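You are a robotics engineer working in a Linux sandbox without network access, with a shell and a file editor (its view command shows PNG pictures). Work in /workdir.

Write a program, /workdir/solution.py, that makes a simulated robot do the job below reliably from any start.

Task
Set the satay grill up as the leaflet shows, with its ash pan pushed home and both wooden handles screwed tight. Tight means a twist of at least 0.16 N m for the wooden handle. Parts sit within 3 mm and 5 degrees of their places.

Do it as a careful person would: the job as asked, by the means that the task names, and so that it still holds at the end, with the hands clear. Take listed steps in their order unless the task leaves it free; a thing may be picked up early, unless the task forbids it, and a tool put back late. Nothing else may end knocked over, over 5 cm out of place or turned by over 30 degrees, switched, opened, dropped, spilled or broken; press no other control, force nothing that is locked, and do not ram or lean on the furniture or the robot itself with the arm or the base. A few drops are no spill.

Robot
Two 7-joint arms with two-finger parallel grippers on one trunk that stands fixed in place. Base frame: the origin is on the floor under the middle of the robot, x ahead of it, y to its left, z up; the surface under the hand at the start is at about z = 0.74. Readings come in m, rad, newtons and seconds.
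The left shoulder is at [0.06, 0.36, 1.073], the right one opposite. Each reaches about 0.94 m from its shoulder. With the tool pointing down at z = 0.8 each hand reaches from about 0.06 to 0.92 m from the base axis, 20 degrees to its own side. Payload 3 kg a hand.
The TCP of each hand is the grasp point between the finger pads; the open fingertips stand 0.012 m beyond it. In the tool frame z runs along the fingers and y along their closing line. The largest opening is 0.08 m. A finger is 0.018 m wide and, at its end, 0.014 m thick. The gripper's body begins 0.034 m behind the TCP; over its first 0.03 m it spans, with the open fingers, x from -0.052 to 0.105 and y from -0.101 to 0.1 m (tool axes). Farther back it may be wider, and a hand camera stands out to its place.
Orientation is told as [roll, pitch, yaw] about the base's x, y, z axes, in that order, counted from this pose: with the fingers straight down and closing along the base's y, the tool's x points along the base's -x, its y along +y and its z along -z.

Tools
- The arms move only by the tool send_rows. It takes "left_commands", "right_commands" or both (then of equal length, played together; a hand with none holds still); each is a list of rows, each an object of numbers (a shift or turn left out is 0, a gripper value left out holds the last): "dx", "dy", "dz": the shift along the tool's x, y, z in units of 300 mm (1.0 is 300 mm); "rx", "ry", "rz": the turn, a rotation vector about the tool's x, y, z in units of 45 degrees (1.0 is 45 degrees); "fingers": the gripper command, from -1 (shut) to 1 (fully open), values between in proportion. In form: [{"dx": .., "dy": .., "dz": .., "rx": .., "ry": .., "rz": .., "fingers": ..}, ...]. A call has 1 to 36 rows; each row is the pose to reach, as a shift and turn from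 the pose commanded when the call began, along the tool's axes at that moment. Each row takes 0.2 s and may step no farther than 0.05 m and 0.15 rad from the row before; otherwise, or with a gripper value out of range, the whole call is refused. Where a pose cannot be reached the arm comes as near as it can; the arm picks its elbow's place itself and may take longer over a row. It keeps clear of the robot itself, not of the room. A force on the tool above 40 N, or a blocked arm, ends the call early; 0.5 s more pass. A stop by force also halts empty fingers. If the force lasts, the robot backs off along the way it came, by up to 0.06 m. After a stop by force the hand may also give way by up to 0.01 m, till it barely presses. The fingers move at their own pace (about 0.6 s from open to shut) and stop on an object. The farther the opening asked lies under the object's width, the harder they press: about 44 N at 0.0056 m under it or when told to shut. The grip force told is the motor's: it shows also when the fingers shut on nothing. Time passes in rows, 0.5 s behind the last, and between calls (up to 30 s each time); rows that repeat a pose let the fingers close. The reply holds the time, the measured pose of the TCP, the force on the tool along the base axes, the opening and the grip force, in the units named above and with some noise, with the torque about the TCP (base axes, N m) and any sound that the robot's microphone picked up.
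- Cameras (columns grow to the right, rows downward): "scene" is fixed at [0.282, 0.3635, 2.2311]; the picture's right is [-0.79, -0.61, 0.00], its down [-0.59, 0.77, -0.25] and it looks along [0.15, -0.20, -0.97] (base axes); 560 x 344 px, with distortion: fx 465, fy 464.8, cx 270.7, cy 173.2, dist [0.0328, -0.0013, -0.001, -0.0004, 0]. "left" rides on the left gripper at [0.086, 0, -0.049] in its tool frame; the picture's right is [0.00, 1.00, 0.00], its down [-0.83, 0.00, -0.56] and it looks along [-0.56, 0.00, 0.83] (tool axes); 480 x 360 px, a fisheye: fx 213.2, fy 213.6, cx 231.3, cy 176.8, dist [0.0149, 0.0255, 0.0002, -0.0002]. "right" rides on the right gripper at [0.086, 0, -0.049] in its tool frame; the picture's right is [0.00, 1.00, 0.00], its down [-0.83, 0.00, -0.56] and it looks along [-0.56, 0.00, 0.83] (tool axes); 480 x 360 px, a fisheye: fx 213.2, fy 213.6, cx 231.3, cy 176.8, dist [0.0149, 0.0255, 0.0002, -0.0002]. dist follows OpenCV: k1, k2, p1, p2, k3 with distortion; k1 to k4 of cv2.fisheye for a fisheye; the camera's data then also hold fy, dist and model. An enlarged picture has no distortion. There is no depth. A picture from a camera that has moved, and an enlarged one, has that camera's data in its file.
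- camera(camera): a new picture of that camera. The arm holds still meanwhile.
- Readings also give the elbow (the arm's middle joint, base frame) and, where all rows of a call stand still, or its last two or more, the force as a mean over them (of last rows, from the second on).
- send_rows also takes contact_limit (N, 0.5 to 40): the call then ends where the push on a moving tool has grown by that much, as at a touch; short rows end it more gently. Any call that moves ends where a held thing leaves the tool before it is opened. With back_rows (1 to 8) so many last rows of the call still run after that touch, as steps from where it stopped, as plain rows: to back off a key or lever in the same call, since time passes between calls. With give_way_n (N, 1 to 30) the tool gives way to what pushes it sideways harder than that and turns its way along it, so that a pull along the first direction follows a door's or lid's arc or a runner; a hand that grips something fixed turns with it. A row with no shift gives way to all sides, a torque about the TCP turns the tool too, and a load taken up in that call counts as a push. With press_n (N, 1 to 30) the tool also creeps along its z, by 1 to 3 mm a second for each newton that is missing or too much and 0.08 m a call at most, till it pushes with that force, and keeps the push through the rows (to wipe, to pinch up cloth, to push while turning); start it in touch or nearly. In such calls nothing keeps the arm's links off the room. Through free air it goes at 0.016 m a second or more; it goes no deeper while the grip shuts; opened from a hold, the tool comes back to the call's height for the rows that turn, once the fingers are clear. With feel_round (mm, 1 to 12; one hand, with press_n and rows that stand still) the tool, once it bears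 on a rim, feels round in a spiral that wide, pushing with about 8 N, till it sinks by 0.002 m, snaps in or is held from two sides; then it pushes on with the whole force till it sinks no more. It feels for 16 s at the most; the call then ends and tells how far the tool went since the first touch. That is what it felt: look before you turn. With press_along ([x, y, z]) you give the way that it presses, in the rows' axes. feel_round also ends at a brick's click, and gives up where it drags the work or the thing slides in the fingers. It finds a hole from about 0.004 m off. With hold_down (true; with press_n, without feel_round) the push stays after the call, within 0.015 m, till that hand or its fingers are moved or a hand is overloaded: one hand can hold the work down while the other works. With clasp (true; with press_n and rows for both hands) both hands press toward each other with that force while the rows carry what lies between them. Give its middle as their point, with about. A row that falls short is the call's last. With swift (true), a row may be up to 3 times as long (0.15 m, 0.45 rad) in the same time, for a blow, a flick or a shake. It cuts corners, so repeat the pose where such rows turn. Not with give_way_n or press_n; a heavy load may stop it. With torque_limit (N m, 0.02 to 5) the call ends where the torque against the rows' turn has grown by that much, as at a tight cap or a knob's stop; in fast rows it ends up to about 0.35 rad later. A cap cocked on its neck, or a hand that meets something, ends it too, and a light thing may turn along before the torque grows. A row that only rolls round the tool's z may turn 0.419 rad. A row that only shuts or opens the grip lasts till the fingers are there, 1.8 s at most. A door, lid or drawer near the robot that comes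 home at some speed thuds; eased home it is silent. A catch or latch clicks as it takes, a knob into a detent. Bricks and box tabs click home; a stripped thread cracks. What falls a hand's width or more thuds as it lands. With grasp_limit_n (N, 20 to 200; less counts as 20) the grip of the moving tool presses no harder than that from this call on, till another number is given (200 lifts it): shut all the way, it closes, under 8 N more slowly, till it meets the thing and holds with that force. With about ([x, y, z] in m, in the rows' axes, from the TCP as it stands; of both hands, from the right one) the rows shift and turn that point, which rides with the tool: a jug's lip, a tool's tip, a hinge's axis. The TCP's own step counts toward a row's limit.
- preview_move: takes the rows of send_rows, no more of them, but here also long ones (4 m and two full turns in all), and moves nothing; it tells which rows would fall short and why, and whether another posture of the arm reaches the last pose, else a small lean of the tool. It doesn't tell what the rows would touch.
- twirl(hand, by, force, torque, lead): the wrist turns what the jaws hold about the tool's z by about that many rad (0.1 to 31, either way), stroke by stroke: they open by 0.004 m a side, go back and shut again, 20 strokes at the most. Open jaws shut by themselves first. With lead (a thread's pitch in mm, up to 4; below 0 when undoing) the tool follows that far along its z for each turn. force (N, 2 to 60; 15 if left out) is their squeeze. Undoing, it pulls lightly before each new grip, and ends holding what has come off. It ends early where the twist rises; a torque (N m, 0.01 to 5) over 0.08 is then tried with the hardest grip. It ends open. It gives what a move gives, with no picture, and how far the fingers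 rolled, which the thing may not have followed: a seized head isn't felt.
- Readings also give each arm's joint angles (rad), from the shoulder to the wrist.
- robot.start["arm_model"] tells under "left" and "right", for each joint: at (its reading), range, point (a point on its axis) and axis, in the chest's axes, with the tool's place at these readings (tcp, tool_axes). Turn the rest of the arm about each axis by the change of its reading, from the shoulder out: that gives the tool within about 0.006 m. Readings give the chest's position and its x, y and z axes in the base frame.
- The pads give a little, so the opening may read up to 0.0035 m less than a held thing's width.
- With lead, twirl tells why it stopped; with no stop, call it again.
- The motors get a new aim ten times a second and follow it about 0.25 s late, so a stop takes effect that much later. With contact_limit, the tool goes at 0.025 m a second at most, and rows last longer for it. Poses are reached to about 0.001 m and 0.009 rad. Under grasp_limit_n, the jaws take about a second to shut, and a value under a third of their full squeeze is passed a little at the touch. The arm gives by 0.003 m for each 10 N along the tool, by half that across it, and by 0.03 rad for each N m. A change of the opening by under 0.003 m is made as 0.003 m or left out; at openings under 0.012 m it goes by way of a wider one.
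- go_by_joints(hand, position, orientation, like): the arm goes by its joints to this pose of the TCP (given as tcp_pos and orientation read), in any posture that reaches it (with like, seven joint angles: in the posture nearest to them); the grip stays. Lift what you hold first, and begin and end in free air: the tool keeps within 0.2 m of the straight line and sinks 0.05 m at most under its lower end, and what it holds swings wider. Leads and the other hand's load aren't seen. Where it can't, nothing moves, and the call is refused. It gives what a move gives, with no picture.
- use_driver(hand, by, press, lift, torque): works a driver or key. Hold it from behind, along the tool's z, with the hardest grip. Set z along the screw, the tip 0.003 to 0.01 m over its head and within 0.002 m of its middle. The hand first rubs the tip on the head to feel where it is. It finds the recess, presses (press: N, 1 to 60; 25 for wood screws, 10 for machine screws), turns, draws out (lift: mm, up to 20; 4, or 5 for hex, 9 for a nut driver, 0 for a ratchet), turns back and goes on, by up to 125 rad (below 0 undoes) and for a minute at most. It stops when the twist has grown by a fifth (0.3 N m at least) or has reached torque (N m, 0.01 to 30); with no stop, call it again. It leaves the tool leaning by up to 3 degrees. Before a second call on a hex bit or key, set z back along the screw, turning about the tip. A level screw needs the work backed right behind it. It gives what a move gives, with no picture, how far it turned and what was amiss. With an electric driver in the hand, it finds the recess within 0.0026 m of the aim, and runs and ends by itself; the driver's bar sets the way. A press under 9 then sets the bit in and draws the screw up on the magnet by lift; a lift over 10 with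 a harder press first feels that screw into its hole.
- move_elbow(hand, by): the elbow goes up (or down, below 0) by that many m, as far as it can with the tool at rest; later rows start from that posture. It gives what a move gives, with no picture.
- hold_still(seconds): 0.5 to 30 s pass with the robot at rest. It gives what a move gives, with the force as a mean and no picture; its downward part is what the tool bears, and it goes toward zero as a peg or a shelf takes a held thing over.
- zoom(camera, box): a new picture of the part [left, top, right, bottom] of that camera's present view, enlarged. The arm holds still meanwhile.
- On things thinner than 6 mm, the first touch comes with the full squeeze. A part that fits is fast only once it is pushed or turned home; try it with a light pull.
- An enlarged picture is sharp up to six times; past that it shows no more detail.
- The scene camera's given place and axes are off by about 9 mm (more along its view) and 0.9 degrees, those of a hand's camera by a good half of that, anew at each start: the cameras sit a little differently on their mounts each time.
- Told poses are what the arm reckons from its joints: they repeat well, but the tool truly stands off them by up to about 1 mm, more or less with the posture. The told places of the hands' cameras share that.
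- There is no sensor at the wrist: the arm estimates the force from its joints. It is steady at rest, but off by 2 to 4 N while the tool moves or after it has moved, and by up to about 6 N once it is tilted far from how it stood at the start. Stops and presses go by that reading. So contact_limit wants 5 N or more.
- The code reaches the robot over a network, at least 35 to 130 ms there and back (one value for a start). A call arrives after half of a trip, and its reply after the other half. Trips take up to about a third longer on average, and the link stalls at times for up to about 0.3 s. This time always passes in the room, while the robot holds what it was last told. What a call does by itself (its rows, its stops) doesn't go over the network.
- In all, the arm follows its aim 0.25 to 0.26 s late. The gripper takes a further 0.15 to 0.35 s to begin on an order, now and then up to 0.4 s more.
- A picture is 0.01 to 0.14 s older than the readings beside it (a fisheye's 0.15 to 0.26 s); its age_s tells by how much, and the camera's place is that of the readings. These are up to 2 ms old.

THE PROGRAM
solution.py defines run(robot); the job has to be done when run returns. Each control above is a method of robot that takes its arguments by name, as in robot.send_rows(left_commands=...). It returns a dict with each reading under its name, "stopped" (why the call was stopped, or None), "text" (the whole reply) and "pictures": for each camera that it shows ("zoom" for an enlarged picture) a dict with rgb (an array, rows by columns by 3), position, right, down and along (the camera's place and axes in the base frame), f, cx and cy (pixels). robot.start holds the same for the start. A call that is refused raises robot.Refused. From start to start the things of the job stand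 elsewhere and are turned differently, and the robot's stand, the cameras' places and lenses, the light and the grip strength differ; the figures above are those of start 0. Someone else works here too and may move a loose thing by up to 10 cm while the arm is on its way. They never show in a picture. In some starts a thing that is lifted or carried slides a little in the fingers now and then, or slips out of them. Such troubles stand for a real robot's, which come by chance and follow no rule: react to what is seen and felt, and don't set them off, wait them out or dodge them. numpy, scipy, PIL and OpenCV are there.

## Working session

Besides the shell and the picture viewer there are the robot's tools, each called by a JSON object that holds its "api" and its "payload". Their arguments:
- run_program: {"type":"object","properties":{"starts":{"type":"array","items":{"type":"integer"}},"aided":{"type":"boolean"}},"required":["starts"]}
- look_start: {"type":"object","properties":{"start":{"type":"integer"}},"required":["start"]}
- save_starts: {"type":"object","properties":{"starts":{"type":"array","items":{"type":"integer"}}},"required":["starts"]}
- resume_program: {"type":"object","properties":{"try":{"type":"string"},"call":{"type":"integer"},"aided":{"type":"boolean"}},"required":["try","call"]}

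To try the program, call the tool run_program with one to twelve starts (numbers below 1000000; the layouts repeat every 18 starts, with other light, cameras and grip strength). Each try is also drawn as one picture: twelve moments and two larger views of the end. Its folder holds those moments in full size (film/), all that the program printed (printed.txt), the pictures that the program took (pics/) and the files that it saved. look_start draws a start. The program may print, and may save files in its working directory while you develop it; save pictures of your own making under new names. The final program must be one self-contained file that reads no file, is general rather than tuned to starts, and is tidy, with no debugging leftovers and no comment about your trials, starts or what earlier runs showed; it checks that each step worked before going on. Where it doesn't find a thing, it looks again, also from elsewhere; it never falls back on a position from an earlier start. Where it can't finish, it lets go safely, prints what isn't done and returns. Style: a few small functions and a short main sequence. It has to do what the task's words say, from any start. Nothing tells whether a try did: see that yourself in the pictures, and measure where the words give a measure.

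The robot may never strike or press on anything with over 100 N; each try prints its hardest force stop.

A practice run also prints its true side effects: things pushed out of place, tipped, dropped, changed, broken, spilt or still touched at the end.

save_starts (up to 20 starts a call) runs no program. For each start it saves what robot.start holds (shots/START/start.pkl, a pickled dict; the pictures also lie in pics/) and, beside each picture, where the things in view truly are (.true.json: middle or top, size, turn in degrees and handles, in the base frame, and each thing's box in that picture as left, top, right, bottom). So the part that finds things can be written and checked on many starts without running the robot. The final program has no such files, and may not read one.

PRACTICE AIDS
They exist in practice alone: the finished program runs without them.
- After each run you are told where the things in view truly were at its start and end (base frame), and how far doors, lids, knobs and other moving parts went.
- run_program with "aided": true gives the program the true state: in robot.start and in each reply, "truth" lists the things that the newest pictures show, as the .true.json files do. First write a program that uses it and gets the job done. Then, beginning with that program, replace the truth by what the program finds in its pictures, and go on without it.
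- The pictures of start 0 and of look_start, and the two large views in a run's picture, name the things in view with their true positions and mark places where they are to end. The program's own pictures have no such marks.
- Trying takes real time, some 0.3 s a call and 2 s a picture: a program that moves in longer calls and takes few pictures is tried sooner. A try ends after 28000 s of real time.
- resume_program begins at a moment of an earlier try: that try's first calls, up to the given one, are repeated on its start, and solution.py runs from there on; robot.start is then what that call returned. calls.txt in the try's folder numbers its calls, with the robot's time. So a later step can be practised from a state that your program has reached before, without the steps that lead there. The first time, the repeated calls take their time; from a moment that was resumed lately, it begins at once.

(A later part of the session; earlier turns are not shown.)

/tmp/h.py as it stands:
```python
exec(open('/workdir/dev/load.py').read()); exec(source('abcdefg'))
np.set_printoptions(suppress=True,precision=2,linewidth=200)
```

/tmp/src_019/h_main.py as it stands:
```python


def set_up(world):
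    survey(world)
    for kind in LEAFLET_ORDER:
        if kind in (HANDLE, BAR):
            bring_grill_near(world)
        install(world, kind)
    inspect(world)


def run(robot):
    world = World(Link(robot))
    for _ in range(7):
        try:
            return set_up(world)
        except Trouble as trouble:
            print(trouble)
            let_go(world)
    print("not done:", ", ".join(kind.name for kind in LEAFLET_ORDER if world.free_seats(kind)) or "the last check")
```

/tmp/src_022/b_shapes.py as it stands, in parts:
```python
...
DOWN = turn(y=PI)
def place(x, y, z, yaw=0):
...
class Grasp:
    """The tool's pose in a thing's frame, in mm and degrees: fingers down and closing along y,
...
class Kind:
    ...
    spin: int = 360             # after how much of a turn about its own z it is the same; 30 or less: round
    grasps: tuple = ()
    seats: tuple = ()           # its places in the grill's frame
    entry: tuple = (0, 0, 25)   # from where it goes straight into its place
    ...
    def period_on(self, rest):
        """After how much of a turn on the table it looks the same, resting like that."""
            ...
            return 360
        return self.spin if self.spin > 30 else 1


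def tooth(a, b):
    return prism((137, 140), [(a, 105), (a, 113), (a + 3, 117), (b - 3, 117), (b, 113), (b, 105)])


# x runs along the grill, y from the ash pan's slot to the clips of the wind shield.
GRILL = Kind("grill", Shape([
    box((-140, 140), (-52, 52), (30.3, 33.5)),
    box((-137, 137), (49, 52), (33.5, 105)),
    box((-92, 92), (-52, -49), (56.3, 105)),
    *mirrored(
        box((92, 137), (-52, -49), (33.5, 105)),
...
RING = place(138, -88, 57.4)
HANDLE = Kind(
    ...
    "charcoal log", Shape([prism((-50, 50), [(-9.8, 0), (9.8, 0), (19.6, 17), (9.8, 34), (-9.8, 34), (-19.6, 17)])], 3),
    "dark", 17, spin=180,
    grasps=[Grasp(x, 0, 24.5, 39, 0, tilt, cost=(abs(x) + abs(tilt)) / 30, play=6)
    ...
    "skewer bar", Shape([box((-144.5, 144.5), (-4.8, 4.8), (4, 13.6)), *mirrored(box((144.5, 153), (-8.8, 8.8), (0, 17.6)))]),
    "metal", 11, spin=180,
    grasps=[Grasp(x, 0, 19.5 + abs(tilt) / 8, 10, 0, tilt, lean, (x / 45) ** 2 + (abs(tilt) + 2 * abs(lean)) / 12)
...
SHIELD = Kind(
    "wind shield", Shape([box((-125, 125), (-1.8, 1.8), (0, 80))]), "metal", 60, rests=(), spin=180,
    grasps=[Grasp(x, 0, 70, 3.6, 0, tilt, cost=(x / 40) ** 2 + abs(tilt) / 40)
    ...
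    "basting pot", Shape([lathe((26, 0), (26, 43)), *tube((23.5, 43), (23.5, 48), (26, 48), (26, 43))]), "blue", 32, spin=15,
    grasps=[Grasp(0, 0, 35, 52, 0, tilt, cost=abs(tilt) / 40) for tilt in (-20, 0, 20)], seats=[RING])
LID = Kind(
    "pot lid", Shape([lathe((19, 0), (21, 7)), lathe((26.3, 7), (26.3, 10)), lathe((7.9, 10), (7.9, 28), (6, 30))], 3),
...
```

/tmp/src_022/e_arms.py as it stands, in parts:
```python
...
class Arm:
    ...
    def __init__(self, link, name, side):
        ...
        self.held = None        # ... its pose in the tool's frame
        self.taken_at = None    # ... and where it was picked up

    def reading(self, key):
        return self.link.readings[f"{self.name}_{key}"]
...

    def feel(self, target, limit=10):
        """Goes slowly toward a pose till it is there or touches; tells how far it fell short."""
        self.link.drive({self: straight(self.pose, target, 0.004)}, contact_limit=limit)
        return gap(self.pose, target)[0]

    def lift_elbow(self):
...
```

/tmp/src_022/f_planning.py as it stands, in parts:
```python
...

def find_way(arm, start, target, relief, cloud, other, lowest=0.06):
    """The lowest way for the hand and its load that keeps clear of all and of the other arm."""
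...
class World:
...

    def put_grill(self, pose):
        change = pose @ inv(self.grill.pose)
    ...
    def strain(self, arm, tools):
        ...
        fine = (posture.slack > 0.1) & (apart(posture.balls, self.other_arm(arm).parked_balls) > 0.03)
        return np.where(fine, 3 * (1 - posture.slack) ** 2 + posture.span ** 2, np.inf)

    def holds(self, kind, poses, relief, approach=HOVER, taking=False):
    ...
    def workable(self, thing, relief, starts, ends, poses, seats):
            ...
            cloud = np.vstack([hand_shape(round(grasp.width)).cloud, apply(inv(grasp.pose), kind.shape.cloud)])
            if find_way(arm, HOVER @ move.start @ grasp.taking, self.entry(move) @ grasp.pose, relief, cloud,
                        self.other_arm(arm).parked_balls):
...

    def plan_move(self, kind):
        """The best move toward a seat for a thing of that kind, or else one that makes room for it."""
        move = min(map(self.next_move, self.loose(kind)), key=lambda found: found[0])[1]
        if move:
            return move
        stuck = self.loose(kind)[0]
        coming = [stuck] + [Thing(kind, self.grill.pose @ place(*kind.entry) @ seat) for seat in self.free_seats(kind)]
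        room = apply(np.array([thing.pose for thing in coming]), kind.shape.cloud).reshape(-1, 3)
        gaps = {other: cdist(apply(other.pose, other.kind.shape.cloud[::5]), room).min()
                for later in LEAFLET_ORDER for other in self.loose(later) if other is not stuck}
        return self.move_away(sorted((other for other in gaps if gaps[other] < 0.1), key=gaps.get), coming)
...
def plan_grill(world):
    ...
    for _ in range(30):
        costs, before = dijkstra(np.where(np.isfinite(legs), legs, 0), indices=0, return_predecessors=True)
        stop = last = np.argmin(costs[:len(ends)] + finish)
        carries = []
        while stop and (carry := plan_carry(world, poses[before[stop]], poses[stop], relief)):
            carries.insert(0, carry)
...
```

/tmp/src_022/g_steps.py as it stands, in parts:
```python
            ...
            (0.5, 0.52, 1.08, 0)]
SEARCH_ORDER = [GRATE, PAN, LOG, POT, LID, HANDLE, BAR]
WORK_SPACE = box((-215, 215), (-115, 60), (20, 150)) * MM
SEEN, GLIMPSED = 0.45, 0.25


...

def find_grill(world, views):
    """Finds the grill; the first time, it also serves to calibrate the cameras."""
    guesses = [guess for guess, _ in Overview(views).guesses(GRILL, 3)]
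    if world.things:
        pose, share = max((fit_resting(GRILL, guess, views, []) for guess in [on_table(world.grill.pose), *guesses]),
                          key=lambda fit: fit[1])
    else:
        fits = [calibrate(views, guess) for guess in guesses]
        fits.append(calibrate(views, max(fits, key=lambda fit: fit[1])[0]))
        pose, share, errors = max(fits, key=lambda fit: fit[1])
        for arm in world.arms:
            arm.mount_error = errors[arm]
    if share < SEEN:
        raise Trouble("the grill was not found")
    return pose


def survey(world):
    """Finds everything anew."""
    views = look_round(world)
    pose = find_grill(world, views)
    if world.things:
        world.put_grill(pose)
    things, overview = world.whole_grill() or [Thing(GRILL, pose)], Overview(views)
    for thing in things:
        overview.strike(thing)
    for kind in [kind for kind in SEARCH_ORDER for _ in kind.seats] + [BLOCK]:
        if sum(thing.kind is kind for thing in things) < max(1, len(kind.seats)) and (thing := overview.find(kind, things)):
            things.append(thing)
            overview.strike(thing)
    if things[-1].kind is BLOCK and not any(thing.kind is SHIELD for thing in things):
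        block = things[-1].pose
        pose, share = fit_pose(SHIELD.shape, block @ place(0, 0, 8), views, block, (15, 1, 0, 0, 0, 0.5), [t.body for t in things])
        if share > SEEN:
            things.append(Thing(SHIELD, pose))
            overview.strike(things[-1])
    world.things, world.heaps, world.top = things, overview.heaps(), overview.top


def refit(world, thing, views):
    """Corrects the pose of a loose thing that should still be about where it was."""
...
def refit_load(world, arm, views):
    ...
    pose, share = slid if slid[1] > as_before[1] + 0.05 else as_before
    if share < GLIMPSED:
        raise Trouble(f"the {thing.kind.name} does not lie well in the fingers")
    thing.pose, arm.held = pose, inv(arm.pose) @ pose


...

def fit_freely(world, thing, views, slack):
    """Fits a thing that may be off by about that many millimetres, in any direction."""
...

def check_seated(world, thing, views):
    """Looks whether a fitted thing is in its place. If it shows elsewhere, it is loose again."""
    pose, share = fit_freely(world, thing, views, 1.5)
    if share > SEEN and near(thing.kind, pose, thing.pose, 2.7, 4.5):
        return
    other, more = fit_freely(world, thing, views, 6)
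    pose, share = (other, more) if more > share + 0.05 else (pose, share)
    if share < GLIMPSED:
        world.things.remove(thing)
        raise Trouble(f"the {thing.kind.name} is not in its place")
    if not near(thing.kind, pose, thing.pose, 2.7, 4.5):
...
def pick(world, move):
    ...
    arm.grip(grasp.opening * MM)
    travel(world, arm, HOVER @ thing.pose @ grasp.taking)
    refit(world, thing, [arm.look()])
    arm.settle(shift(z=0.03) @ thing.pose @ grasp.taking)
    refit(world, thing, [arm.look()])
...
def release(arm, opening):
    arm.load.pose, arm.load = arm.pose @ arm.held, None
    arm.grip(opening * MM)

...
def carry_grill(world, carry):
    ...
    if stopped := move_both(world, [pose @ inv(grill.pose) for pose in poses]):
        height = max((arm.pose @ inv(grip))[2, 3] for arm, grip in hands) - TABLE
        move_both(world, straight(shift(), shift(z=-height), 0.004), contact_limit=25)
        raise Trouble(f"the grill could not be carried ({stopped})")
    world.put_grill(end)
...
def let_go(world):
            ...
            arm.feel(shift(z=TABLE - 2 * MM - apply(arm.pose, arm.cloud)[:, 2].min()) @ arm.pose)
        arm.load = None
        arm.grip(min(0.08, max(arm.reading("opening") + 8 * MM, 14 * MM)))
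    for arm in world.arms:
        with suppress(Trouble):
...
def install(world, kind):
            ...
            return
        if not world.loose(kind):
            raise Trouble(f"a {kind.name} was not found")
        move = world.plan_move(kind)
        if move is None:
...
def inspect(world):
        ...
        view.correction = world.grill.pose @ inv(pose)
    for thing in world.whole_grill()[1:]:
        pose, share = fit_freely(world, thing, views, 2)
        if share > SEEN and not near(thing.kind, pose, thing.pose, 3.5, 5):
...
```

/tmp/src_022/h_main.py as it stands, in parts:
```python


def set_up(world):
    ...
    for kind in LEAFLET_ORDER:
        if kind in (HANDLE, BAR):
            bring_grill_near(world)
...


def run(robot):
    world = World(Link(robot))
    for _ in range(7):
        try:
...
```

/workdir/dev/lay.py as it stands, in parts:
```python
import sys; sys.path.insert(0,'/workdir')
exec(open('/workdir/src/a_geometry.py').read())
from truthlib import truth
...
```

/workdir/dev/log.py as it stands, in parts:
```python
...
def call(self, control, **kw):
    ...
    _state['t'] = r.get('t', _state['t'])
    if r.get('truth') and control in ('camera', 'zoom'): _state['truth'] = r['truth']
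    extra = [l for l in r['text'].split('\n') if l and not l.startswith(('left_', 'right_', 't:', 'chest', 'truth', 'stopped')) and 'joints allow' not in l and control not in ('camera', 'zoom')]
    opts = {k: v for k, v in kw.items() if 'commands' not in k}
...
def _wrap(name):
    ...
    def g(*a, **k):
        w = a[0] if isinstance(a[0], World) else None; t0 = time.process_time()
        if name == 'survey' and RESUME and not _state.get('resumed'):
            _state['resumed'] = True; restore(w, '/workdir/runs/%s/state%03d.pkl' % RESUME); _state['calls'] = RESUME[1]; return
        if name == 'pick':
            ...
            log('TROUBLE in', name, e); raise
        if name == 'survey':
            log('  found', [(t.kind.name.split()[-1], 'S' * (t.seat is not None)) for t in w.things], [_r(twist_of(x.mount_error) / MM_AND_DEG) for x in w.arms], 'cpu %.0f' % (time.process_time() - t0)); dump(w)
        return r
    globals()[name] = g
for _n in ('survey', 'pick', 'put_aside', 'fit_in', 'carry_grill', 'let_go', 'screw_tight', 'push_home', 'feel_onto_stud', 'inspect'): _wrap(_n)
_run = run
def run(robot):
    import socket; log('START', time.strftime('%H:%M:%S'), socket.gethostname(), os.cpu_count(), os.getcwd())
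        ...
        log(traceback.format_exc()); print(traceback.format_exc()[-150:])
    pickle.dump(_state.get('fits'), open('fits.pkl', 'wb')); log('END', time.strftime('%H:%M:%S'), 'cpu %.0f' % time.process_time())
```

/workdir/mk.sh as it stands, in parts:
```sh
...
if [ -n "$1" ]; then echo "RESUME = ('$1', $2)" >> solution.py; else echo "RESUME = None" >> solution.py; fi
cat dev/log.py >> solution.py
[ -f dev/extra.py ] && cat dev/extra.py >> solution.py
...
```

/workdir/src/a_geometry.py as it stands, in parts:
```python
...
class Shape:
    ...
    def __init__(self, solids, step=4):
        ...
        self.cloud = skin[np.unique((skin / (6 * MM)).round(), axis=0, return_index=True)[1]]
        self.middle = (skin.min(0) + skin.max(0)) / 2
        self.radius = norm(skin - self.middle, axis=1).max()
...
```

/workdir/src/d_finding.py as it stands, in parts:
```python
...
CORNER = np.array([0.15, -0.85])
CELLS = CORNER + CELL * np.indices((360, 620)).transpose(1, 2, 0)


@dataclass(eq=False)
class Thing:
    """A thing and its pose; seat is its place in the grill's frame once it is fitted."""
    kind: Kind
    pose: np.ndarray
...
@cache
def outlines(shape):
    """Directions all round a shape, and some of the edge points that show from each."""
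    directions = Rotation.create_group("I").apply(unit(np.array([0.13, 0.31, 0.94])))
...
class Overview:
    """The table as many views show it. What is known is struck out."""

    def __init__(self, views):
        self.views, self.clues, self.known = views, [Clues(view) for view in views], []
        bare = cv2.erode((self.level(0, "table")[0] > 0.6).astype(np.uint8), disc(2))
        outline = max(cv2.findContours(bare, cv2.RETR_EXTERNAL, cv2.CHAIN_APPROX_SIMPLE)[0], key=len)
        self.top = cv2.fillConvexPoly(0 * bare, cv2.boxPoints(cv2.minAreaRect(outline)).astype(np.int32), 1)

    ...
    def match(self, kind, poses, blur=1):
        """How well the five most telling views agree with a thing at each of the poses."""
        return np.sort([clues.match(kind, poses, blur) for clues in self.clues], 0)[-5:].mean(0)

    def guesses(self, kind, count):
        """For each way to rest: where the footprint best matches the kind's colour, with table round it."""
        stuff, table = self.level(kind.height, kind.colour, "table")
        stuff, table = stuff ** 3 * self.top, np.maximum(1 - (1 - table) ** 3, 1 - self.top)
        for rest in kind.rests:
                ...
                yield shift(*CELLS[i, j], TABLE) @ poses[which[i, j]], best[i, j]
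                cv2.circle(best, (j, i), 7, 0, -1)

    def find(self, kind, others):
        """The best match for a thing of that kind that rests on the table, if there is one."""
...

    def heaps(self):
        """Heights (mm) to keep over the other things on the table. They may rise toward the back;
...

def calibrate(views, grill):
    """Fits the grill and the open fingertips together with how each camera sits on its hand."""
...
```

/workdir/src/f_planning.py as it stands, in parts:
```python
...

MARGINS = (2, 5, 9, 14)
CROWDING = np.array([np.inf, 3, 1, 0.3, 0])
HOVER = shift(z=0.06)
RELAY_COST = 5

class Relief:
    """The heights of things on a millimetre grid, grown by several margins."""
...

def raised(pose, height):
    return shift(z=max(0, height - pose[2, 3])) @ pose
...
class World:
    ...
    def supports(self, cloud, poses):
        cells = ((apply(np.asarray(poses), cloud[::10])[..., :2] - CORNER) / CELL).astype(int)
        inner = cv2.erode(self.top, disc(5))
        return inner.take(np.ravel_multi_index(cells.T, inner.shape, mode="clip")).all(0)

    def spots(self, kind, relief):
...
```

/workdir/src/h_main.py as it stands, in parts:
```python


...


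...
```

```bash
cd /workdir && python - <<'EOF'
p='src/b_shapes.py'; s=open(p).read()
s=s.replace('''    grasps: tuple = ()
''','''    roll: int = 360             # ... and about its own x
    grasps: tuple = ()
''')
s=s.replace('''        return self.spin if self.spin > 30 else 1
''','''        return self.spin if self.spin > 30 else 1

    def upright(self, pose):
        """Of the poses that look the same, the one with y most level and z highest."""
        axis, step = ((0, 0, DEG), 1) if self.spin <= 30 else ((DEG, 0, 0), self.roll)
        centre = shift(*self.shape.middle)
        same = [pose @ centre @ turn(*np.multiply(axis, angle)) @ inv(centre) for angle in range(0, 360, step)]
        return max(same, key=lambda other: other[2, 2] - abs(other[2, 1]))
''')
s=s.replace('''"dark", 17, spin=180,''','''"dark", 17, spin=180, roll=60,''')
s=s.replace('''"metal", 11, spin=180,''','''"metal", 11, spin=180, roll=90,''')
s=s.replace('''rests=(), spin=180,''','''rests=(), spin=180, roll=180,''')
s=s.replace('''grasps=[Grasp(0, 0, 35, 52, 0, tilt, cost=abs(tilt) / 40) for tilt in (-20, 0, 20)], seats=[RING])''',
'''grasps=[Grasp(0, 0, 35, 52, 0, tilt, cost=abs(tilt) / 40) for tilt in (-20, 0, 20)]
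    + [Grasp(0, 0, 29, 52, 0, tilt, cost=3) for tilt in (-60, -45, -30, 30, 45, 60)], seats=[RING])''')
open(p,'w').write(s)

p='src/f_planning.py'; s=open(p).read()
a=s.index('class Relief:'); b=s.index('def raised(')
relief=s[a:b]; s=s[:a]+s[b:]
s=s.replace('''MARGINS = (2, 5, 9, 14)
CROWDING = np.array([np.inf, 3, 1, 0.3, 0])
''','')
open(p,'w').write(s)

p='src/d_finding.py'; s=open(p).read()
s=s.replace('''transpose(1, 2, 0)


@dataclass''','''transpose(1, 2, 0)
MARGINS = (2, 5, 9, 14)
CROWDING = np.array([np.inf, 3, 1, 0.3, 0])
SEEN, GLIMPSED = 0.45, 0.25


@dataclass''')
relief=relief.rstrip('\n')+'''

    def dropped(self, cloud, poses):
        """The poses, each lowered or raised till the points just bear on something."""
        points = apply(poses, cloud)
        floors = values_at(self.floors[0], points, MM) - MARGINS[0]
        poses[:, 2, 3] += (TABLE + floors * MM - points[..., 2]).max(1)
        return poses


'''
s=s.replace('''@cache
def outlines''','''def values_at(grid, points, step=CELL):
    cells = ((points[..., :2] - CORNER) / step).astype(int)
    return grid.take(np.ravel_multi_index(cells.T, grid.shape, mode="clip")).T


'''+relief+'''def scattered(shape, poses, random, slide, tilt, yaw):
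    """Each pose shifted and turned about the shape's middle at random, by about that much."""
    noise = random.normal(size=(len(poses), 6)) * np.c_[slide, slide, slide, tilt, tilt, yaw]
    turns = Rotation.from_rotvec(noise[:, 3:] * (0, 0, 1)) * Rotation.from_rotvec(noise[:, 3:] * (1, 1, 0))
    moved = poses.copy()
    moved[:, :3, :3] = turns.as_matrix() @ poses[:, :3, :3]
    moved[:, :3, 3] += noise[:, :3] + (poses - moved)[:, :3, :3] @ shape.middle
    return moved


@cache
def outlines''')
s=s.replace('''    """The table as many views show it. What is known is struck out."""

    def __init__(self, views):
        self.views, self.clues, self.known = views, [Clues(view) for view in views], []
''','''    """The table as many views show it. What is known is struck out, and earlier heaps are left aside."""

    def __init__(self, views, heaps):
        self.views, self.clues, self.known = views, [Clues(view) for view in views], []
        self.open = cv2.erode(np.uint8((heaps == 0) & (CELLS[..., 0] < 1)), disc(2))
''')
s=s.replace('''        return np.sort([clues.match(kind, poses, blur) for clues in self.clues], 0)[-5:].mean(0)
''','''        clear = values_at(self.open, apply(poses, kind.shape.sketch[::4])).mean(1)
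        return clear * np.sort([clues.match(kind, poses, blur) for clues in self.clues], 0)[-5:].mean(0).clip(0)
''')
s=s.replace('stuff ** 3 * self.top,','stuff ** 3 * self.top * self.open,')
s=s.replace('cv2.circle(best, (j, i), 7, 0, -1)','cv2.circle(best, (j, i), 25 if kind is GRILL else 7, 0, -1)')
a=s.index('    def find(self'); b=s.index('    def heaps(')
s=s[:a]+'''    def find_on_table(self, kind, least):
        """Strikes out the best match for a thing that rests on the table, if it is rated that well."""
        found = []
        for pose, score in self.guesses(kind, 3):
            for guess in (pose, reversed_end_for_end(kind, pose))[:1 + (kind.period_on(pose) == 360)]:
                fitted, share = fit_resting(kind, guess, self.views, self.known)
                found.append((share * (score * self.match(kind, fitted[None])[0]) ** 0.5, fitted))
        rating, pose = max(found, key=lambda item: item[0])
        if rating > least:
            self.strike(Thing(kind, pose))

    def candidates(self, kind, hints):
        """Drops the shape in many ways round the hints, and breeds the poses that match best."""
        random, shape, count = np.random.default_rng(), kind.shape, 30000
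        starts = [*hints, *(on_table(hint) @ rest for hint in hints for rest in kind.rests)]
        sizes = np.exp(random.uniform(np.log([5 * MM, DEG, 2 * DEG]), np.log([0.12, 1.6, 2]), (count, 3)))
        poses = scattered(shape, random.choice(starts, count), random, *sizes.T)
        poses = np.vstack([hints, Relief(self.known, 0 * self.open).dropped(shape.sketch, poses)])
        scores = self.match(kind, poses, 3)
        for kept, size, blur in [(400, 10, 3), (200, 7, 2.5), (100, 6, 2), (50, 4, 1.5), (25, 3, 1), (10, 2, 1)]:
            sizes = np.tile(np.linspace(0, size * MM, 6000 // kept), kept)
            poses = poses[np.argsort(-scores)[:kept]].repeat(6000 // kept, 0)
            poses = scattered(shape, poses, random, sizes, sizes / shape.radius, sizes / shape.radius)
            scores = self.match(kind, poses, blur).reshape(kept, -1)
            poses, scores = poses.reshape(kept, -1, 4, 4)[range(kept), scores.argmax(1)], scores.max(1)
        return poses

    def find_anywhere(self, kind, hints):
        """Strikes out the best match for a thing in any pose, such as one that fell onto something."""
        hints = hints + [guess for guess, _ in self.guesses(kind, 1)]
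        blocks = [thing.body for thing in self.known]
        fits = [fit_freely(kind, pose, self.views, blocks, 2) for pose in (self.candidates(kind, hints) if hints else [])]
        ratings = [share * self.match(kind, pose[None])[0] ** 0.5 for pose, share in fits]
        if max(ratings, default=0) < 0.33:
            raise Trouble(f"a {kind.name} was not found")
        self.strike(Thing(kind, kind.upright(fits[np.argmax(ratings)][0])))

'''+s[b:]
s=s.replace('''def calibrate(''','''def fit_freely(kind, pose, views, blocks, slack):
    """Fits a thing that may be off by about that many millimetres, in any direction."""
    degrees = min(2 * slack, slack * MM / kind.shape.radius / DEG)
    spread = (slack, slack, slack, degrees, degrees, degrees * (kind.spin > 30))
    return fit_pose(kind.shape, pose, views, pose @ shift(*kind.shape.middle), spread, blocks)


def calibrate(''')
open(p,'w').write(s)

p='src/a_geometry.py'; s=open(p).read()
s=s.replace('''        self.middle = (skin''','''        self.sketch = self.cloud[np.linspace(0, len(self.cloud) - 1, 160).astype(int)]
        self.middle = (skin''')
open(p,'w').write(s)

p='src/g_steps.py'; s=open(p).read()
s=s.replace('SEEN, GLIMPSED = 0.45, 0.25\n','')
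s=s.replace('SEARCH_ORDER = [GRATE, PAN, LOG, POT, LID, HANDLE, BAR]','SEARCH_ORDER = [GRATE, PAN, LOG, POT, LID, HANDLE, BAR, SHIELD]')
a=s.index('def find_grill('); b=s.index('def refit(world')
s=s[:a]+'''def find_grill(world, views):
    """Finds the grill; the first time, it also serves to calibrate the cameras."""
    guesses = [guess for guess, _ in Overview(views, world.heaps).guesses(GRILL, 3)]
    guesses += [reversed_end_for_end(GRILL, guesses[0])] + [on_table(grill.pose) for grill in world.all(GRILL)]
    if world.things:
        pose, share = max((fit_resting(GRILL, guess, views, []) for guess in guesses), key=lambda fit: fit[1])
    else:
        fits = [calibrate(views, guess) for guess in guesses]
        fits.append(calibrate(views, max(fits, key=lambda fit: fit[1])[0]))
        pose, share, errors = max(fits, key=lambda fit: fit[1])
        for arm in world.arms:
            arm.mount_error = errors[arm]
    if share < SEEN:
        raise Trouble("the grill was not found")
    world.things = world.things or [Thing(GRILL, pose)]
    world.put_grill(pose)


def missing(things):
    return [kind for kind in SEARCH_ORDER for _ in kind.seats[sum(thing.kind is kind for thing in things):]]


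def take_stock(world, views):
    """Finds everything anew. What does not rest on the table is sought round where it last was."""
    find_grill(world, views)
    overview = Overview(views, world.heaps)
    for thing in world.whole_grill():
        overview.strike(thing)
    for kind in missing(overview.known):
        if kind.rests:
            overview.find_on_table(kind, 0.42)
    overview.find_on_table(BLOCK, 0.1)
    slots = [thing.pose @ place(0, 0, 8) for thing in overview.known if thing.kind is BLOCK]
    for kind in missing(overview.known):
        overview.find_anywhere(kind, [thing.pose for thing in world.loose(kind)] + slots * (kind is SHIELD))
    world.things = overview.known
    check_fitted(world, views)
    world.heaps, world.top = overview.heaps(), overview.top


def check_fitted(world, views):
    """Looks whether the fitted things are still in their places. Those low in the grill may be hidden."""
    for thing in world.whole_grill()[1:]:
        pose, share = fit_freely(thing.kind, thing.pose, views, world.blocks(thing), 2)
        gone = share < GLIMPSED and thing.kind in (BAR, SHIELD, POT, LID)
        if gone or (share > 0.62 and not near(thing.kind, pose, thing.pose, 4, 5)):
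            thing.seat = None
            raise Trouble(f"the {thing.kind.name} has left its place")


'''+s[b:]
a=s.index('def fit_freely('); b=s.index('def check_seated(')
s=s[:a]+s[b:]
s=s.replace('fit_freely(world, thing, views, 1.5)','fit_freely(thing.kind, thing.pose, views, world.blocks(thing), 1.5)').replace('fit_freely(world, thing, views, 6)','fit_freely(thing.kind, thing.pose, views, world.blocks(thing), 6)')
s=s.replace('''        world.things.remove(thing)
''','''        thing.seat = None
''')
a=s.index('    for thing in world.whole_grill()[1:]:\n        pose, share = fit_freely(world'); 
s=s[:a]+'    check_fitted(world, views)\n'
open(p,'w').write(s)
p='src/h_main.py'; s=open(p).read()
s=s.replace('    survey(world)\n','    take_stock(world, look_round(world))\n')
open(p,'w').write(s)
p='src/f_planning.py'; s=open(p).read()
s=s.replace('''        cells = ((apply(np.asarray(poses), cloud[::10])[..., :2] - CORNER) / CELL).astype(int)
        inner = cv2.erode(self.top, disc(5))
        return inner.take(np.ravel_multi_index(cells.T, inner.shape, mode="clip")).all(0)
''','''        return values_at(cv2.erode(self.top, disc(5)), apply(poses, cloud[::10])).all(1)
''')
open(p,'w').write(s)
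EOF
cat >> dev/load.py <<'EOF'

def fake_world(V=None,things=(),heaps=None,top=None):
    W=World.__new__(World); W.link=None; W.things=list(things); W.heaps=np.zeros(CELLS.shape[:2]) if heaps is None else heaps.astype(float); W.top=top; W.arms=[]
    for name,side in(('left',1),('right',-1)):
        old=[v.arm for v in V or [] if v.arm.name==name]
        a=old[0] if old else FakeArm(name); a.load=None; a.mishaps=[]
        a.parked=flat(0.48,0.03+side*0.6,1.04,-side*1.15)@DOWN@turn(y=-0.35); a.posture=lambda t,side=side:Posture(side,np.asarray(t)); a.parked_balls=a.posture(a.parked).balls; a.pose=a.parked
        W.arms.append(a)
    return W
def state_of(run,call,after=False):
    d=f'/workdir/runs/{run}'; S=sorted(glob.glob(d+'/state*.pkl'),key=lambda p:int(p.split('state')[-1][:-4])); n=lambda p:int(p.split('state')[-1][:-4])
    return pickle.load(open([p for p in S if n(p)>call][0] if after else ([p for p in S if n(p)<=call] or S[:1])[-1],'rb'))
EOF
cat > /tmp/f8.py <<'EOF'
exec(open('/tmp/h.py').read())
_s=Overview.find_anywhere
def fa(self,kind,hints):
    t=time.time()
    try: _s(self,kind,hints)
    finally: print('   anywhere',kind.name,'%.0fs'%(time.time()-t),'m %.2f'%self.match(kind,self.known[-1].pose[None])[0],end=' ')
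Overview.find_anywhere=fa
for run in sorted(glob.glob('runs/01[89]_*'))[int(sys.argv[1])::2]:
    V,things=survey_at(run[5:],0); W=fake_world(V); t0=time.time()
    for a in W.arms: a.mount_error=np.eye(4)
    try: take_stock(W,V)
    except Trouble as e: print(run,e)
    err=[]
    for t in W.things:
        d=min([(norm(t.middle-o.middle),np.degrees(np.arccos(np.clip(t.pose[2,2]*o.pose[2,2]+np.sqrt((1-t.pose[2,2]**2)*(1-o.pose[2,2]**2)),-1,1)))) for o in things if o.kind is t.kind],default=(9,0))
        if d[0]>0.0012 or t.kind is SHIELD: err.append('%s %.1fmm %.1fdeg'%(t.kind.name,d[0]/MM,d[1]))
    print(run[-2:],len(W.things),err,'%.0fs'%(time.time()-t0),flush=True)
EOF
(OMP_NUM_THREADS=1 python /tmp/f8.py 0 > /tmp/f8_0.txt 2>&1 &  OMP_NUM_THREADS=1 python /tmp/f8.py 1 > /tmp/f8_1.txt 2>&1; wait); cat /tmp/f8_?.txt
```

```text
Still running in the background as job /tmp/bash_jobs.1000/d64aced0de9b (pid 8182).
```

```bash
cd /workdir && python - <<'EOF'
p='src/e_arms.py'; s=open(p).read()
s=s.replace('''    def feel(self, target, limit=10):
        """Goes slowly toward a pose till it is there or touches; tells how far it fell short."""
        self.link.drive({self: straight(self.pose, target, 0.004)}, contact_limit=limit)
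        return gap(self.pose, target)[0]
''','''    def feel(self, target):
        """Goes slowly toward a pose till it is there or touches; tells how far it fell short.
        Without a touch, the little that a stretched arm lags does not count."""
        touched = self.link.drive({self: straight(self.pose, target, 0.004)}, contact_limit=10)
        return gap(self.pose, target)[0] - (0 if touched else 2 * MM)
''')
s=s.replace('''        self.taken_at = None    # ... and where it was picked up
''','''        self.taken_at = None    # ... and where it was picked up
        self.mishaps = []       # the poses at which a step went wrong
''')
open(p,'w').write(s)

p='src/f_planning.py'; s=open(p).read()
s=s.replace('''def find_way(''','''def before(tool, distance):
    """The pose from which open fingers come down to the tool's pose without sweeping sideways."""
    across, along = tool[:3, 1], tool[:3, 2]
    return shift(*distance * unit((0, 0, 1) - across[2] * across - across[2] ** 2 * along)) @ tool


def find_way(''')
s=s.replace('''        costs, before = dijkstra(''','''        costs, previous = dijkstra(''').replace('before[stop]','previous[stop]')
s=s.replace('find_way(arm, HOVER @ move.start @ grasp.taking,','find_way(arm, HOVER @ move.start @ grasp.pose,')
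s=s.replace('''        return np.where(fine, 3 * (1 - posture.slack) ** 2 + posture.span ** 2, np.inf)
''','''        failed = sum(abs(tools - pose).max((-1, -2)) < 0.08 for pose in arm.mishaps)
        return np.where(fine, 3 * (1 - posture.slack) ** 2 + posture.span ** 2 + 2 * failed, np.inf)
''')
s=s.replace('''    def put_grill(''','''    def strays(self):
        """The loose things that lie in the grill, on it or against it."""
        floors = Relief(self.whole_grill(), 0 * self.heaps).floors[0]
        clouds = {thing: apply(thing.pose, thing.kind.shape.cloud) for kind in LEAFLET_ORDER for thing in self.loose(kind)}
        return [thing for thing, cloud in clouds.items() if (values_at(floors, cloud[cloud[:, 2] > TABLE + 0.05], MM) > 30).any()]

    def put_grill(''')
a=s.index('    def plan_move('); b=s.index('        coming = [stuck]')
s=s[:a]+'''    def plan_move(self, kind):
        """The best move toward a seat for a thing of that kind, or else one that makes room for it."""
        strays = self.strays()
        if strays and strays[0].kind is not kind and (move := self.move_away(strays, [self.grill])):
            return move
        things = [thing for thing in strays if thing.kind is kind] or self.loose(kind)
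        if move := min(map(self.next_move, things), key=lambda found: found[0])[1]:
            return move
        stuck = things[0]
'''+s[b:]
open(p,'w').write(s)

p='src/g_steps.py'; s=open(p).read()
s=s.replace('''    travel(world, arm, HOVER @ thing.pose @ grasp.taking)
''','''    travel(world, arm, before(thing.pose @ grasp.taking, 0.06))
''').replace('arm.settle(shift(z=0.03) @ thing.pose @ grasp.taking)','arm.settle(before(thing.pose @ grasp.taking, 0.03))')
s=s.replace('''    if share < GLIMPSED:
        raise Trouble(f"the {thing.kind.name} does not lie well in the fingers")
    thing.pose, arm.held = pose, inv(arm.pose) @ pose
''','''    sunk = (inv(arm.pose) @ pose @ inv(arm.held))[2, 3]
    if share > GLIMPSED:
        thing.pose, arm.held = pose, inv(arm.pose) @ pose
    if share <= GLIMPSED or sunk > 0.012:
        raise Trouble(f"the {thing.kind.name} does not lie well in the fingers")
''')
s=s.replace('''        height = max((arm.pose @ inv(grip))[2, 3] for arm, grip in hands) - TABLE
        move_both(world, straight(shift(), shift(z=-height), 0.004), contact_limit=25)
''','''        held = max((arm.pose @ inv(grip) for arm, grip in hands), key=lambda pose: pose[2, 3])
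        move_both(world, straight(shift(), shift(z=TABLE - held[2, 3]), 0.004), contact_limit=25)
        world.put_grill(on_table(held))
''')
s=s.replace('''    for arm in world.arms:
        if arm.load and arm.reading("opening") > 1 * MM:''','''    for arm in world.arms:
        if gap(arm.pose, arm.parked)[0] > 0.01:
            arm.mishaps.append(arm.pose)
        if arm.load and arm.reading("opening") > 1 * MM:''')
s=s.replace('''        arm.load = None
        arm.grip(min(0.08, max(arm.reading("opening") + 8 * MM, 14 * MM)))
''','''        release(arm, np.clip(arm.reading("opening") / MM + 8, 14, 80))
''')
s=s.replace('''    arm.load.pose, arm.load = arm.pose @ arm.held, None
''','''    if arm.load:
        arm.load.pose, arm.load = arm.pose @ arm.held, None
''')
s=s.replace('''        if not world.loose(kind):
            raise Trouble(f"a {kind.name} was not found")
''','')
open(p,'w').write(s)

p='src/h_main.py'; s=open(p).read()
s=s.replace('if kind in (HANDLE, BAR):','if kind in (HANDLE, BAR) and not world.strays():').replace('range(7)','range(12)')
open(p,'w').write(s)

p='dev/log.py'; s=open(p).read()
s=s.replace("if name == 'survey' and RESUME and not _state.get('resumed'):\n            _state['resumed'] = True; restore(w, '/workdir/runs/%s/state%03d.pkl' % RESUME); _state['calls'] = RESUME[1]; return",
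"""if name == 'look_round' and RESUME and not _state.get('resumed'):
            _state['resumed'] = True; restore(w, '/workdir/runs/%s/state%03d.pkl' % RESUME[:2]); _state['calls'] = RESUME[1]
            if len(RESUME) < 3: return None
        if name == 'look_round' and w.things: dump(w)
        if name == 'take_stock' and a[1] is None: return""")
s=s.replace("if name == 'survey':\n            log('  found', [(t.kind.name.split()[-1], 'S' * (t.seat is not None)) for t in w.things],",
"if name == 'take_stock':\n            log('  found', ' '.join(t.kind.name.split()[-1] + '*' * (t.seat is not None) for t in w.things),")
s=s.replace("for _n in ('survey', 'pick',","for _n in ('look_round', 'take_stock', 'install', 'pick',")
s=s.replace("if r.get('truth') and control in ('camera', 'zoom'): _state['truth'] = r['truth']","""if r.get('truth') and control in ('camera', 'zoom'):
        _state['truth'] = r['truth']; _state.setdefault('truths', {})[_state['calls']] = r['truth']""")
s=s.replace("pickle.dump(_state.get('fits'), open('fits.pkl', 'wb'));","pickle.dump(_state.get('fits'), open('fits.pkl', 'wb')); pickle.dump(_state.get('truths'), open('truths.pkl', 'wb'));")
s=s.replace("_run = run\n","""_anywhere = Overview.find_anywhere
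def find_anywhere(self, kind, hints):
    _anywhere(self, kind, hints); t = self.known[-1]
    _state['truth'] = list({(x['name'], tuple(x['centre'])): x for c, T in _state.get('truths', {}).items() if c > _state['calls'] - 22 for x in T}.values())
    log('  anywhere', kind.name, 'at', _r(t.middle, 3), 'in grill', _r(apply(inv(self.known[0].pose), t.middle)[0] / MM, 0), _versus(*t.body))
Overview.find_anywhere = find_anywhere
_run = run
""")
open(p,'w').write(s)
EOF
cat /tmp/f8_?.txt
```

```text
/tmp/f8.py:15: RuntimeWarning: invalid value encountered in sqrt
  d=min([(norm(t.middle-o.middle),np.degrees(np.arccos(np.clip(t.pose[2,2]*o.pose[2,2]+np.sqrt((1-t.pose[2,2]**2)*(1-o.pose[2,2]**2)),-1,1)))) for o in things if o.kind is t.kind],default=(9,0))
   anywhere wind shield 19s m 0.00 37 13 ['wind shield 0.6mm 0.9deg'] 66s
   anywhere wind shield 20s m 0.00 41 13 ['wind shield 0.3mm 0.2deg'] 70s
   anywhere wind shield 20s m 0.00 43 13 ['wind shield 2.0mm 2.8deg'] 70s
   anywhere wind shield 19s m 0.00 54 13 ['wind shield 1.2mm 0.2deg'] 66s
   anywhere wind shield 19s m 0.00 57 13 ['wind shield 3.3mm 1.0deg'] 67s
   anywhere wind shield 19s m 0.00 64 13 ['slotted block 9000.0mm 0.0deg', 'wind shield 9000.0mm 0.0deg'] 65s
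   anywhere wind shield 20s m 0.00 66 13 ['wind shield 0.5mm 1.0deg'] 71s
   anywhere wind shield 20s m 0.00 68 13 ['slotted block 9000.0mm 0.0deg', 'wind shield 9000.0mm 0.0deg'] 70s
   anywhere wind shield 20s m 0.00 70 13 ['wind shield 0.8mm 0.8deg'] 70s
/tmp/f8.py:15: RuntimeWarning: invalid value encountered in sqrt
  d=min([(norm(t.middle-o.middle),np.degrees(np.arccos(np.clip(t.pose[2,2]*o.pose[2,2]+np.sqrt((1-t.pose[2,2]**2)*(1-o.pose[2,2]**2)),-1,1)))) for o in things if o.kind is t.kind],default=(9,0))
   anywhere wind shield 18s m 0.00 40 13 ['wind shield 1.1mm 0.5deg'] 65s
   anywhere wind shield 20s m 0.00 42 13 ['wind shield 0.3mm 0.4deg'] 70s
   anywhere wind shield 21s m 0.00 45 13 ['wind shield 0.6mm nandeg'] 71s
   anywhere wind shield 19s m 0.00 56 13 ['wind shield 1.0mm 1.0deg'] 67s
   anywhere wind shield 19s m 0.00 62 13 ['wind shield 7.2mm 11.0deg'] 66s
   anywhere wind shield 18s m 0.00 65 13 ['wind shield 1.8mm nandeg'] 65s
   anywhere wind shield 20s m 0.00 67 13 ['wind shield 0.7mm nandeg'] 70s
   anywhere wind shield 19s m 0.00 69 13 ['wind shield 1.6mm 2.5deg'] 70s
   anywhere wind shield 20s m 0.00 71 13 ['wind shield 12.3mm 17.6deg'] 70s
```

```bash
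cd /workdir && python - <<'EOF'
p='src/d_finding.py'; s=open(p).read()
a=s.index('    def find_on_table('); b=s.index('    def candidates(')
s=s[:a]+'''    def accept(self, kind, fits, least):
        """Strikes out the best of the fits, if it is rated that well."""
        ratings = [share * self.match(kind, pose[None])[0] ** 0.5 for pose, share in fits]
        if max(ratings, default=0) > least:
            self.strike(Thing(kind, kind.upright(fits[np.argmax(ratings)][0])))

    def find_on_table(self, kind, least=0.42):
        fits = []
        for pose, score in self.guesses(kind, 3):
            for guess in (pose, reversed_end_for_end(kind, pose))[:1 + (kind.period_on(pose) == 360)]:
                fitted, share = fit_resting(kind, guess, self.views, self.known)
                fits.append((fitted, share * score ** 0.5))
        self.accept(kind, fits, least)

    def find_shield_in_block(self):
        blocks = [thing.body for thing in self.known]
        self.accept(SHIELD, [fit_pose(SHIELD.shape, pose @ place(0, 0, 8), self.views, pose, (15, 1, 0, 0, 0, 0.5), blocks)
                             for shape, pose in blocks if shape is BLOCK.shape], 0.3)

'''+s[b:]
a=s.index('    def find_anywhere('); b=s.index('    def heaps(')
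s=s[:a]+'''    def find_anywhere(self, kind, hints):
        """Seeks a thing in any pose, such as one that has fallen onto something."""
        hints, blocks = hints + [guess for guess, _ in self.guesses(kind, 1)], [thing.body for thing in self.known]
        if hints:
            self.accept(kind, [fit_freely(kind, pose, self.views, blocks, 2) for pose in self.candidates(kind, hints)], 0.3)

'''+s[b:]
s=s.replace('''        stuff, table = self.level(kind.height, kind.colour, "table")
''','''        stuff, table = self.level(kind.height, kind.colour, "table")
''')
open(p,'w').write(s)
p='src/g_steps.py'; s=open(p).read()
a=s.index('    for kind in missing(overview.known):\n        if kind.rests'); b=s.index('    world.things = overview.known')
s=s[:a]+'''    for kind in missing(overview.known):
        overview.find_on_table(kind)
    overview.find_on_table(BLOCK, 0.1)
    if SHIELD in missing(overview.known):
        overview.find_shield_in_block()
    for kind in missing(overview.known):
        overview.find_anywhere(kind, [thing.pose for thing in world.loose(kind)])
    if lost := missing(overview.known):
        raise Trouble(f"a {lost[0].name} was not found")
'''+s[b:]
open(p,'w').write(s)
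p='dev/log.py'; s=open(p).read()
s=s.replace("_anywhere(self, kind, hints); t = self.known[-1]\n","n = len(self.known); _anywhere(self, kind, hints); t = self.known[-1]\n    if n == len(self.known): return log('  anywhere', kind.name, 'NOT FOUND')\n")
open(p,'w').write(s)
EOF
cat > /tmp/f8.py <<'EOF'
exec(open('/tmp/h.py').read())
_a=Overview.accept
def acc(self,kind,fits,least):
    r=[q*self.match(kind,p[None])[0]**.5 for p,q in fits]
    if r: print('%s %.2f%s'%(kind.name.split()[-1][:3],max(r),'' if max(r)>least else '!'),end=' ')
    _a(self,kind,fits,least)
Overview.accept=acc
cases=[('019_start54',241),('019_start71',280),('019_start57',79),('019_start64',274),('019_start68',417),('018_start43',429),('019_start62',0),('019_start71',0),('019_start64',0),('019_start68',186)]
for run,call in cases[int(sys.argv[1])::2]:
    V,things=survey_at(run,call); st=state_of(run,call); W=fake_world(V,things,st['heaps'],st['top']) if call else fake_world(V); t0=time.time()
    h={('019_start54',241):(GRATE,0.4),('019_start71',280):(BAR,0.4),('018_start43',429):(SHIELD,0.2)}.get((run,call))
    if h: G=things[0].pose; W.loose(h[0])[0].pose=flat(G[0,3]+0.02,G[1,3]-0.04,0.88,yaw_of(G)+h[1])
    if run=='019_start57': W.loose(HANDLE)[0].pose=things[0].pose@RING
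    try: take_stock(W,V)
    except Trouble as e: print(e,end=' ')
    print('\n  ',run[-2:],call,len(W.things),'strays',[(t.kind.name,(t.middle*1000).round()) for t in W.strays()],'%.0fs'%(time.time()-t0),flush=True)
    for t in W.strays(): 
        m=W.plan_move(t.kind); print('   move',m and (m.arm.name,t.kind.grasps.index(m.grasp),m.seat is not None))
EOF
(OMP_NUM_THREADS=1 python /tmp/f8.py 0 > /tmp/f8_0.txt 2>&1 &  OMP_NUM_THREADS=1 python /tmp/f8.py 1 > /tmp/f8_1.txt 2>&1; wait); cat /tmp/f8_?.txt
```

```text
gra 0.01! log 0.55 log 0.54 pot 0.62 lid 0.52 bar 0.58 bar 0.55 blo 0.28 shi 0.48 gra 0.42 
   54 241 13 strays [('fire grate', array([714., 127., 870.]))] 49s
   move ('left', 0, True)
gra 0.54 pan 0.54 log 0.48 log 0.46 pot 0.58 lid 0.45 han 0.62 han 0.15! bar 0.49 bar 0.48 blo 0.19 shi 0.40 han 0.43 
   57 79 13 strays [('wooden handle', array([581., -84., 821.]))] 58s
   move ('right', 0, True)
lid 0.49 blo 0.74 
   68 417 13 strays [] 16s
gra 0.63 pan 0.65 log 0.60 log 0.57 pot 0.60 lid 0.46 han 0.73 han 0.73 bar 0.58 bar 0.58 blo 0.29 shi 0.43 
   62 0 13 strays [] 41s
gra 0.56 pan 0.52 log 0.55 log 0.51 pot 0.61 lid 0.47 han 0.64 han 0.61 bar 0.45 bar 0.44 blo 0.16 shi 0.47 
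   64 0 13 strays [] 42s
pot 0.63 lid 0.52 bar 0.07! blo 0.33 shi 0.46 bar 0.44 
   71 280 13 strays [('skewer bar', array([560., 160., 855.]))] 36s
   move ('left', 22, True)
gra 0.57 pan 0.03! log 0.56 log 0.45 pot 0.00! lid 0.00! han 0.01! bar 0.02! bar 0.02! blo 0.01! pan 0.55 pot 0.75 lid 0.63 han 0.66 bar 0.50 bar 0.50 a wind shield was not found 
   64 274 11 strays [] 136s
pot 0.62 lid 0.51 blo 0.42 shi 0.01! shi 0.31 
   43 429 13 strays [] 34s
gra 0.52 pan 0.61 log 0.52 log 0.51 pot 0.61 lid 0.54 han 0.65 han 0.56 bar 0.64 bar 0.59 blo 0.31 shi 0.46 
   71 0 13 strays [] 43s
log 0.59 log 0.57 pot 0.60 lid 0.49 bar 0.52 bar 0.51 blo 0.01! a wind shield was not found 
   68 186 11 strays [] 28s
```

```bash
cd /workdir && cat > /tmp/f9.py <<'EOF'
exec(open('/tmp/h.py').read())
ims=[]
for run,call in [('019_start64',274),('019_start64',0),('019_start68',186),('019_start57',79)]:
    V,things=survey_at(run,call); O=Overview(V,np.zeros(CELLS.shape[:2])); t=O.level(0,'table')[0]
    im=np.dstack([t*255,t*255,O.top*200]).astype(np.uint8); ims.append(im)
sheet(ims,'/tmp/a.png',cols=2)
EOF
python /tmp/f9.py
```

```text
(no output)
```

View /tmp/a.png

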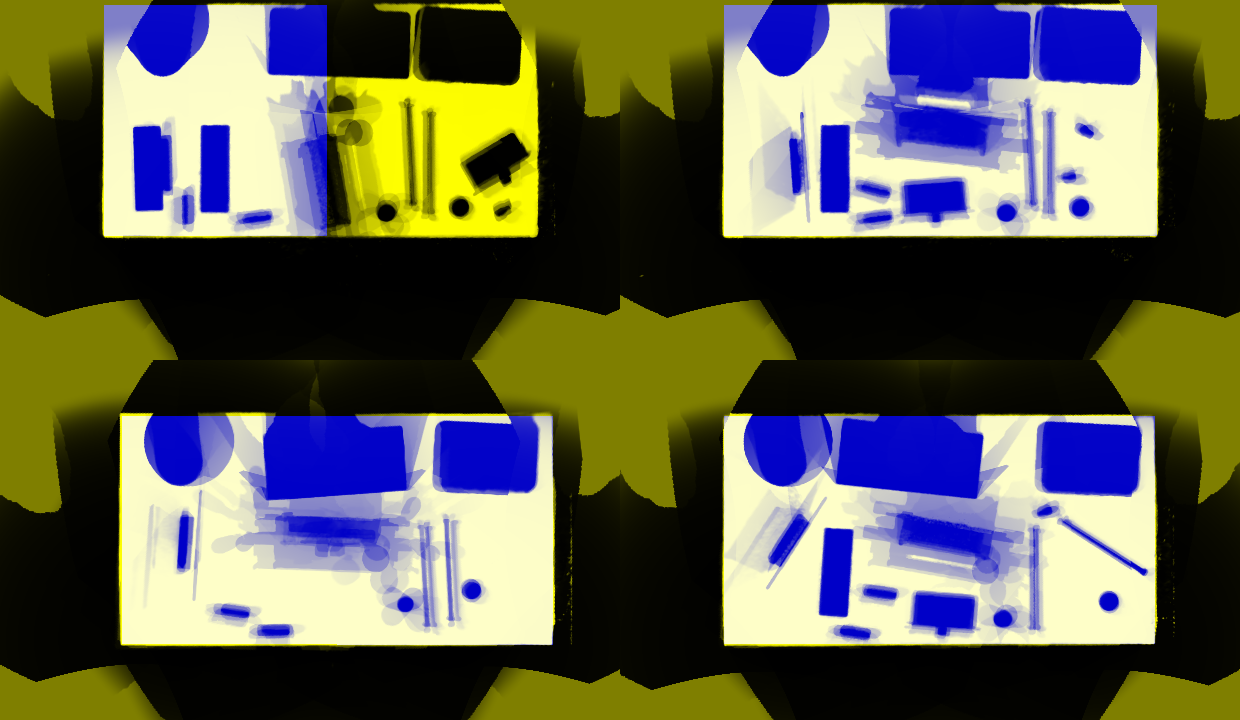

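```bash
cd /workdir && python - <<'EOF'
p='src/d_finding.py'; s=open(p).read()
s=s.replace('''        outline = max(cv2.findContours(bare, cv2.RETR_EXTERNAL, cv2.CHAIN_APPROX_SIMPLE)[0], key=len)
''','''        patches = cv2.findContours(bare, cv2.RETR_EXTERNAL, cv2.CHAIN_APPROX_SIMPLE)[0]
        outline = np.vstack([patch for patch in patches if cv2.contourArea(patch) > max(map(cv2.contourArea, patches)) / 6])
''')
s=s.replace('np.uint8((heaps == 0) & (CELLS[..., 0] < 1))','np.uint8(heaps == 0)').replace('least=0.42','least=0.4')
open(p,'w').write(s)
EOF
cat > dev/extra.py <<'EOF'

# ======== drop test (practice only)
_rng = np.random.default_rng()
_dropped = {}
LEAFLET_ORDER[:] = [HANDLE, PAN, GRATE, LOG, BAR, POT, LID, SHIELD]
_chance = {HANDLE: 0.3, PAN: 0.3, GRATE: 0.5, LOG: 0.5, BAR: 0.4, POT: 1, LID: 1, SHIELD: 1}
_travel = travel
def travel(world, arm, target):
    import sys
    who = sys._getframe(1).f_code.co_name
    if arm.load and who in ('fit_in', 'put_aside') and _dropped.get(arm.load.kind, 0) < 1 and _rng.random() < _chance[arm.load.kind]:
        kind = arm.load.kind; _dropped[kind] = _dropped.get(kind, 0) + 1
        def follow(path, **kw):
            del arm.follow
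            n = min(len(path), 34); k = int(_rng.integers(n // 4, n)); more = min(80, arm.reading('opening') / MM + 12)
            rows = [row(inv(arm.pose) @ p) for p in path[:min(n, k + 2)]]
            for r in rows[max(0, k - 1):]: r['fingers'] = more / 40 - 1
            arm.link.call('send_rows', **{arm.name + '_commands': rows + [rows[-1]]})
            arm.grip(more * MM); P = arm.pose @ arm.held; arm.load.pose, arm.load = P, None
            log('DROPPED', kind.name, 'row', k, 'of', len(path), 'in grill', _r(apply(inv(world.grill.pose) @ P, kind.shape.middle)[0] / MM, 0))
            raise Trouble('test drop of ' + kind.name)
        arm.follow = follow
    return _travel(world, arm, target)
_let_go = let_go
def let_go(world):
    _let_go(world); _state['fails'] = _state.get('fails', 0) + 1
    if _state['t'] > 1700 or _state['fails'] > sum(_dropped.values()) + 3: raise RuntimeError('enough')
_install = install
def install(world, kind):
    if world.free_seats(kind): _install(world, kind)
EOF
sed -i 's/range(12):/range(14):/' src/h_main.py; ./mk.sh; python -m pyflakes solution.py 2>/dev/null | head; cat /tmp/t8.py
```

```text
exec(open('/workdir/dev/load.py').read()); exec(source('abcdefg'))
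fm=lambda P:'(%.2f %.2f %.0f)'%(P[0,3],P[1,3],yaw_of(P)/DEG)
def perform(W,m):
    t=m.thing; g=[i for i,x in enumerate(t.kind.grasps) if x is m.grasp][0]
    out.append('%s %s%d%s'%(t.kind.name.split()[-1][:3],m.arm.name[0],g,'' if m.seat is not None else '>%.2f,%.2f'%tuple(m.end[:2,3]))); t.pose,t.seat=m.end,m.seat
def carry_grill(W,c):
    out.append('CARRY %s %s %.0f'%(fm(c.path[-1]),(c.grips[0][:3,3]*1000).round().astype(int).tolist(),(c.path[0][2,3]-TABLE)*1000)); W.put_grill(on_table(c.path[-1]))
def rehearse(W):
    bring_grill_near(W); im=draw_world(W,s)
    for kind in LEAFLET_ORDER:
        if kind is BAR: bring_grill_near(W)
        try: install(W,kind)
        except Trouble as e:
            out.append(kind.name+' FAIL')
            for t in W.loose(kind): t.seat=W.free_seats(kind)[0]; t.pose=W.grill.pose@t.seat
    return im
if __name__=='__main__':
  ims=[]
  for s in map(int,sys.argv[1:]):
    W=world_of(s); out=[fm(W.grill.pose)]; t0=time.time(); ims.append(rehearse(W))
    print(s,' | '.join(out),round(time.time()-t0),flush=True)
  sheet(ims,'pics/w%s.png'%sys.argv[1],3,False)
```

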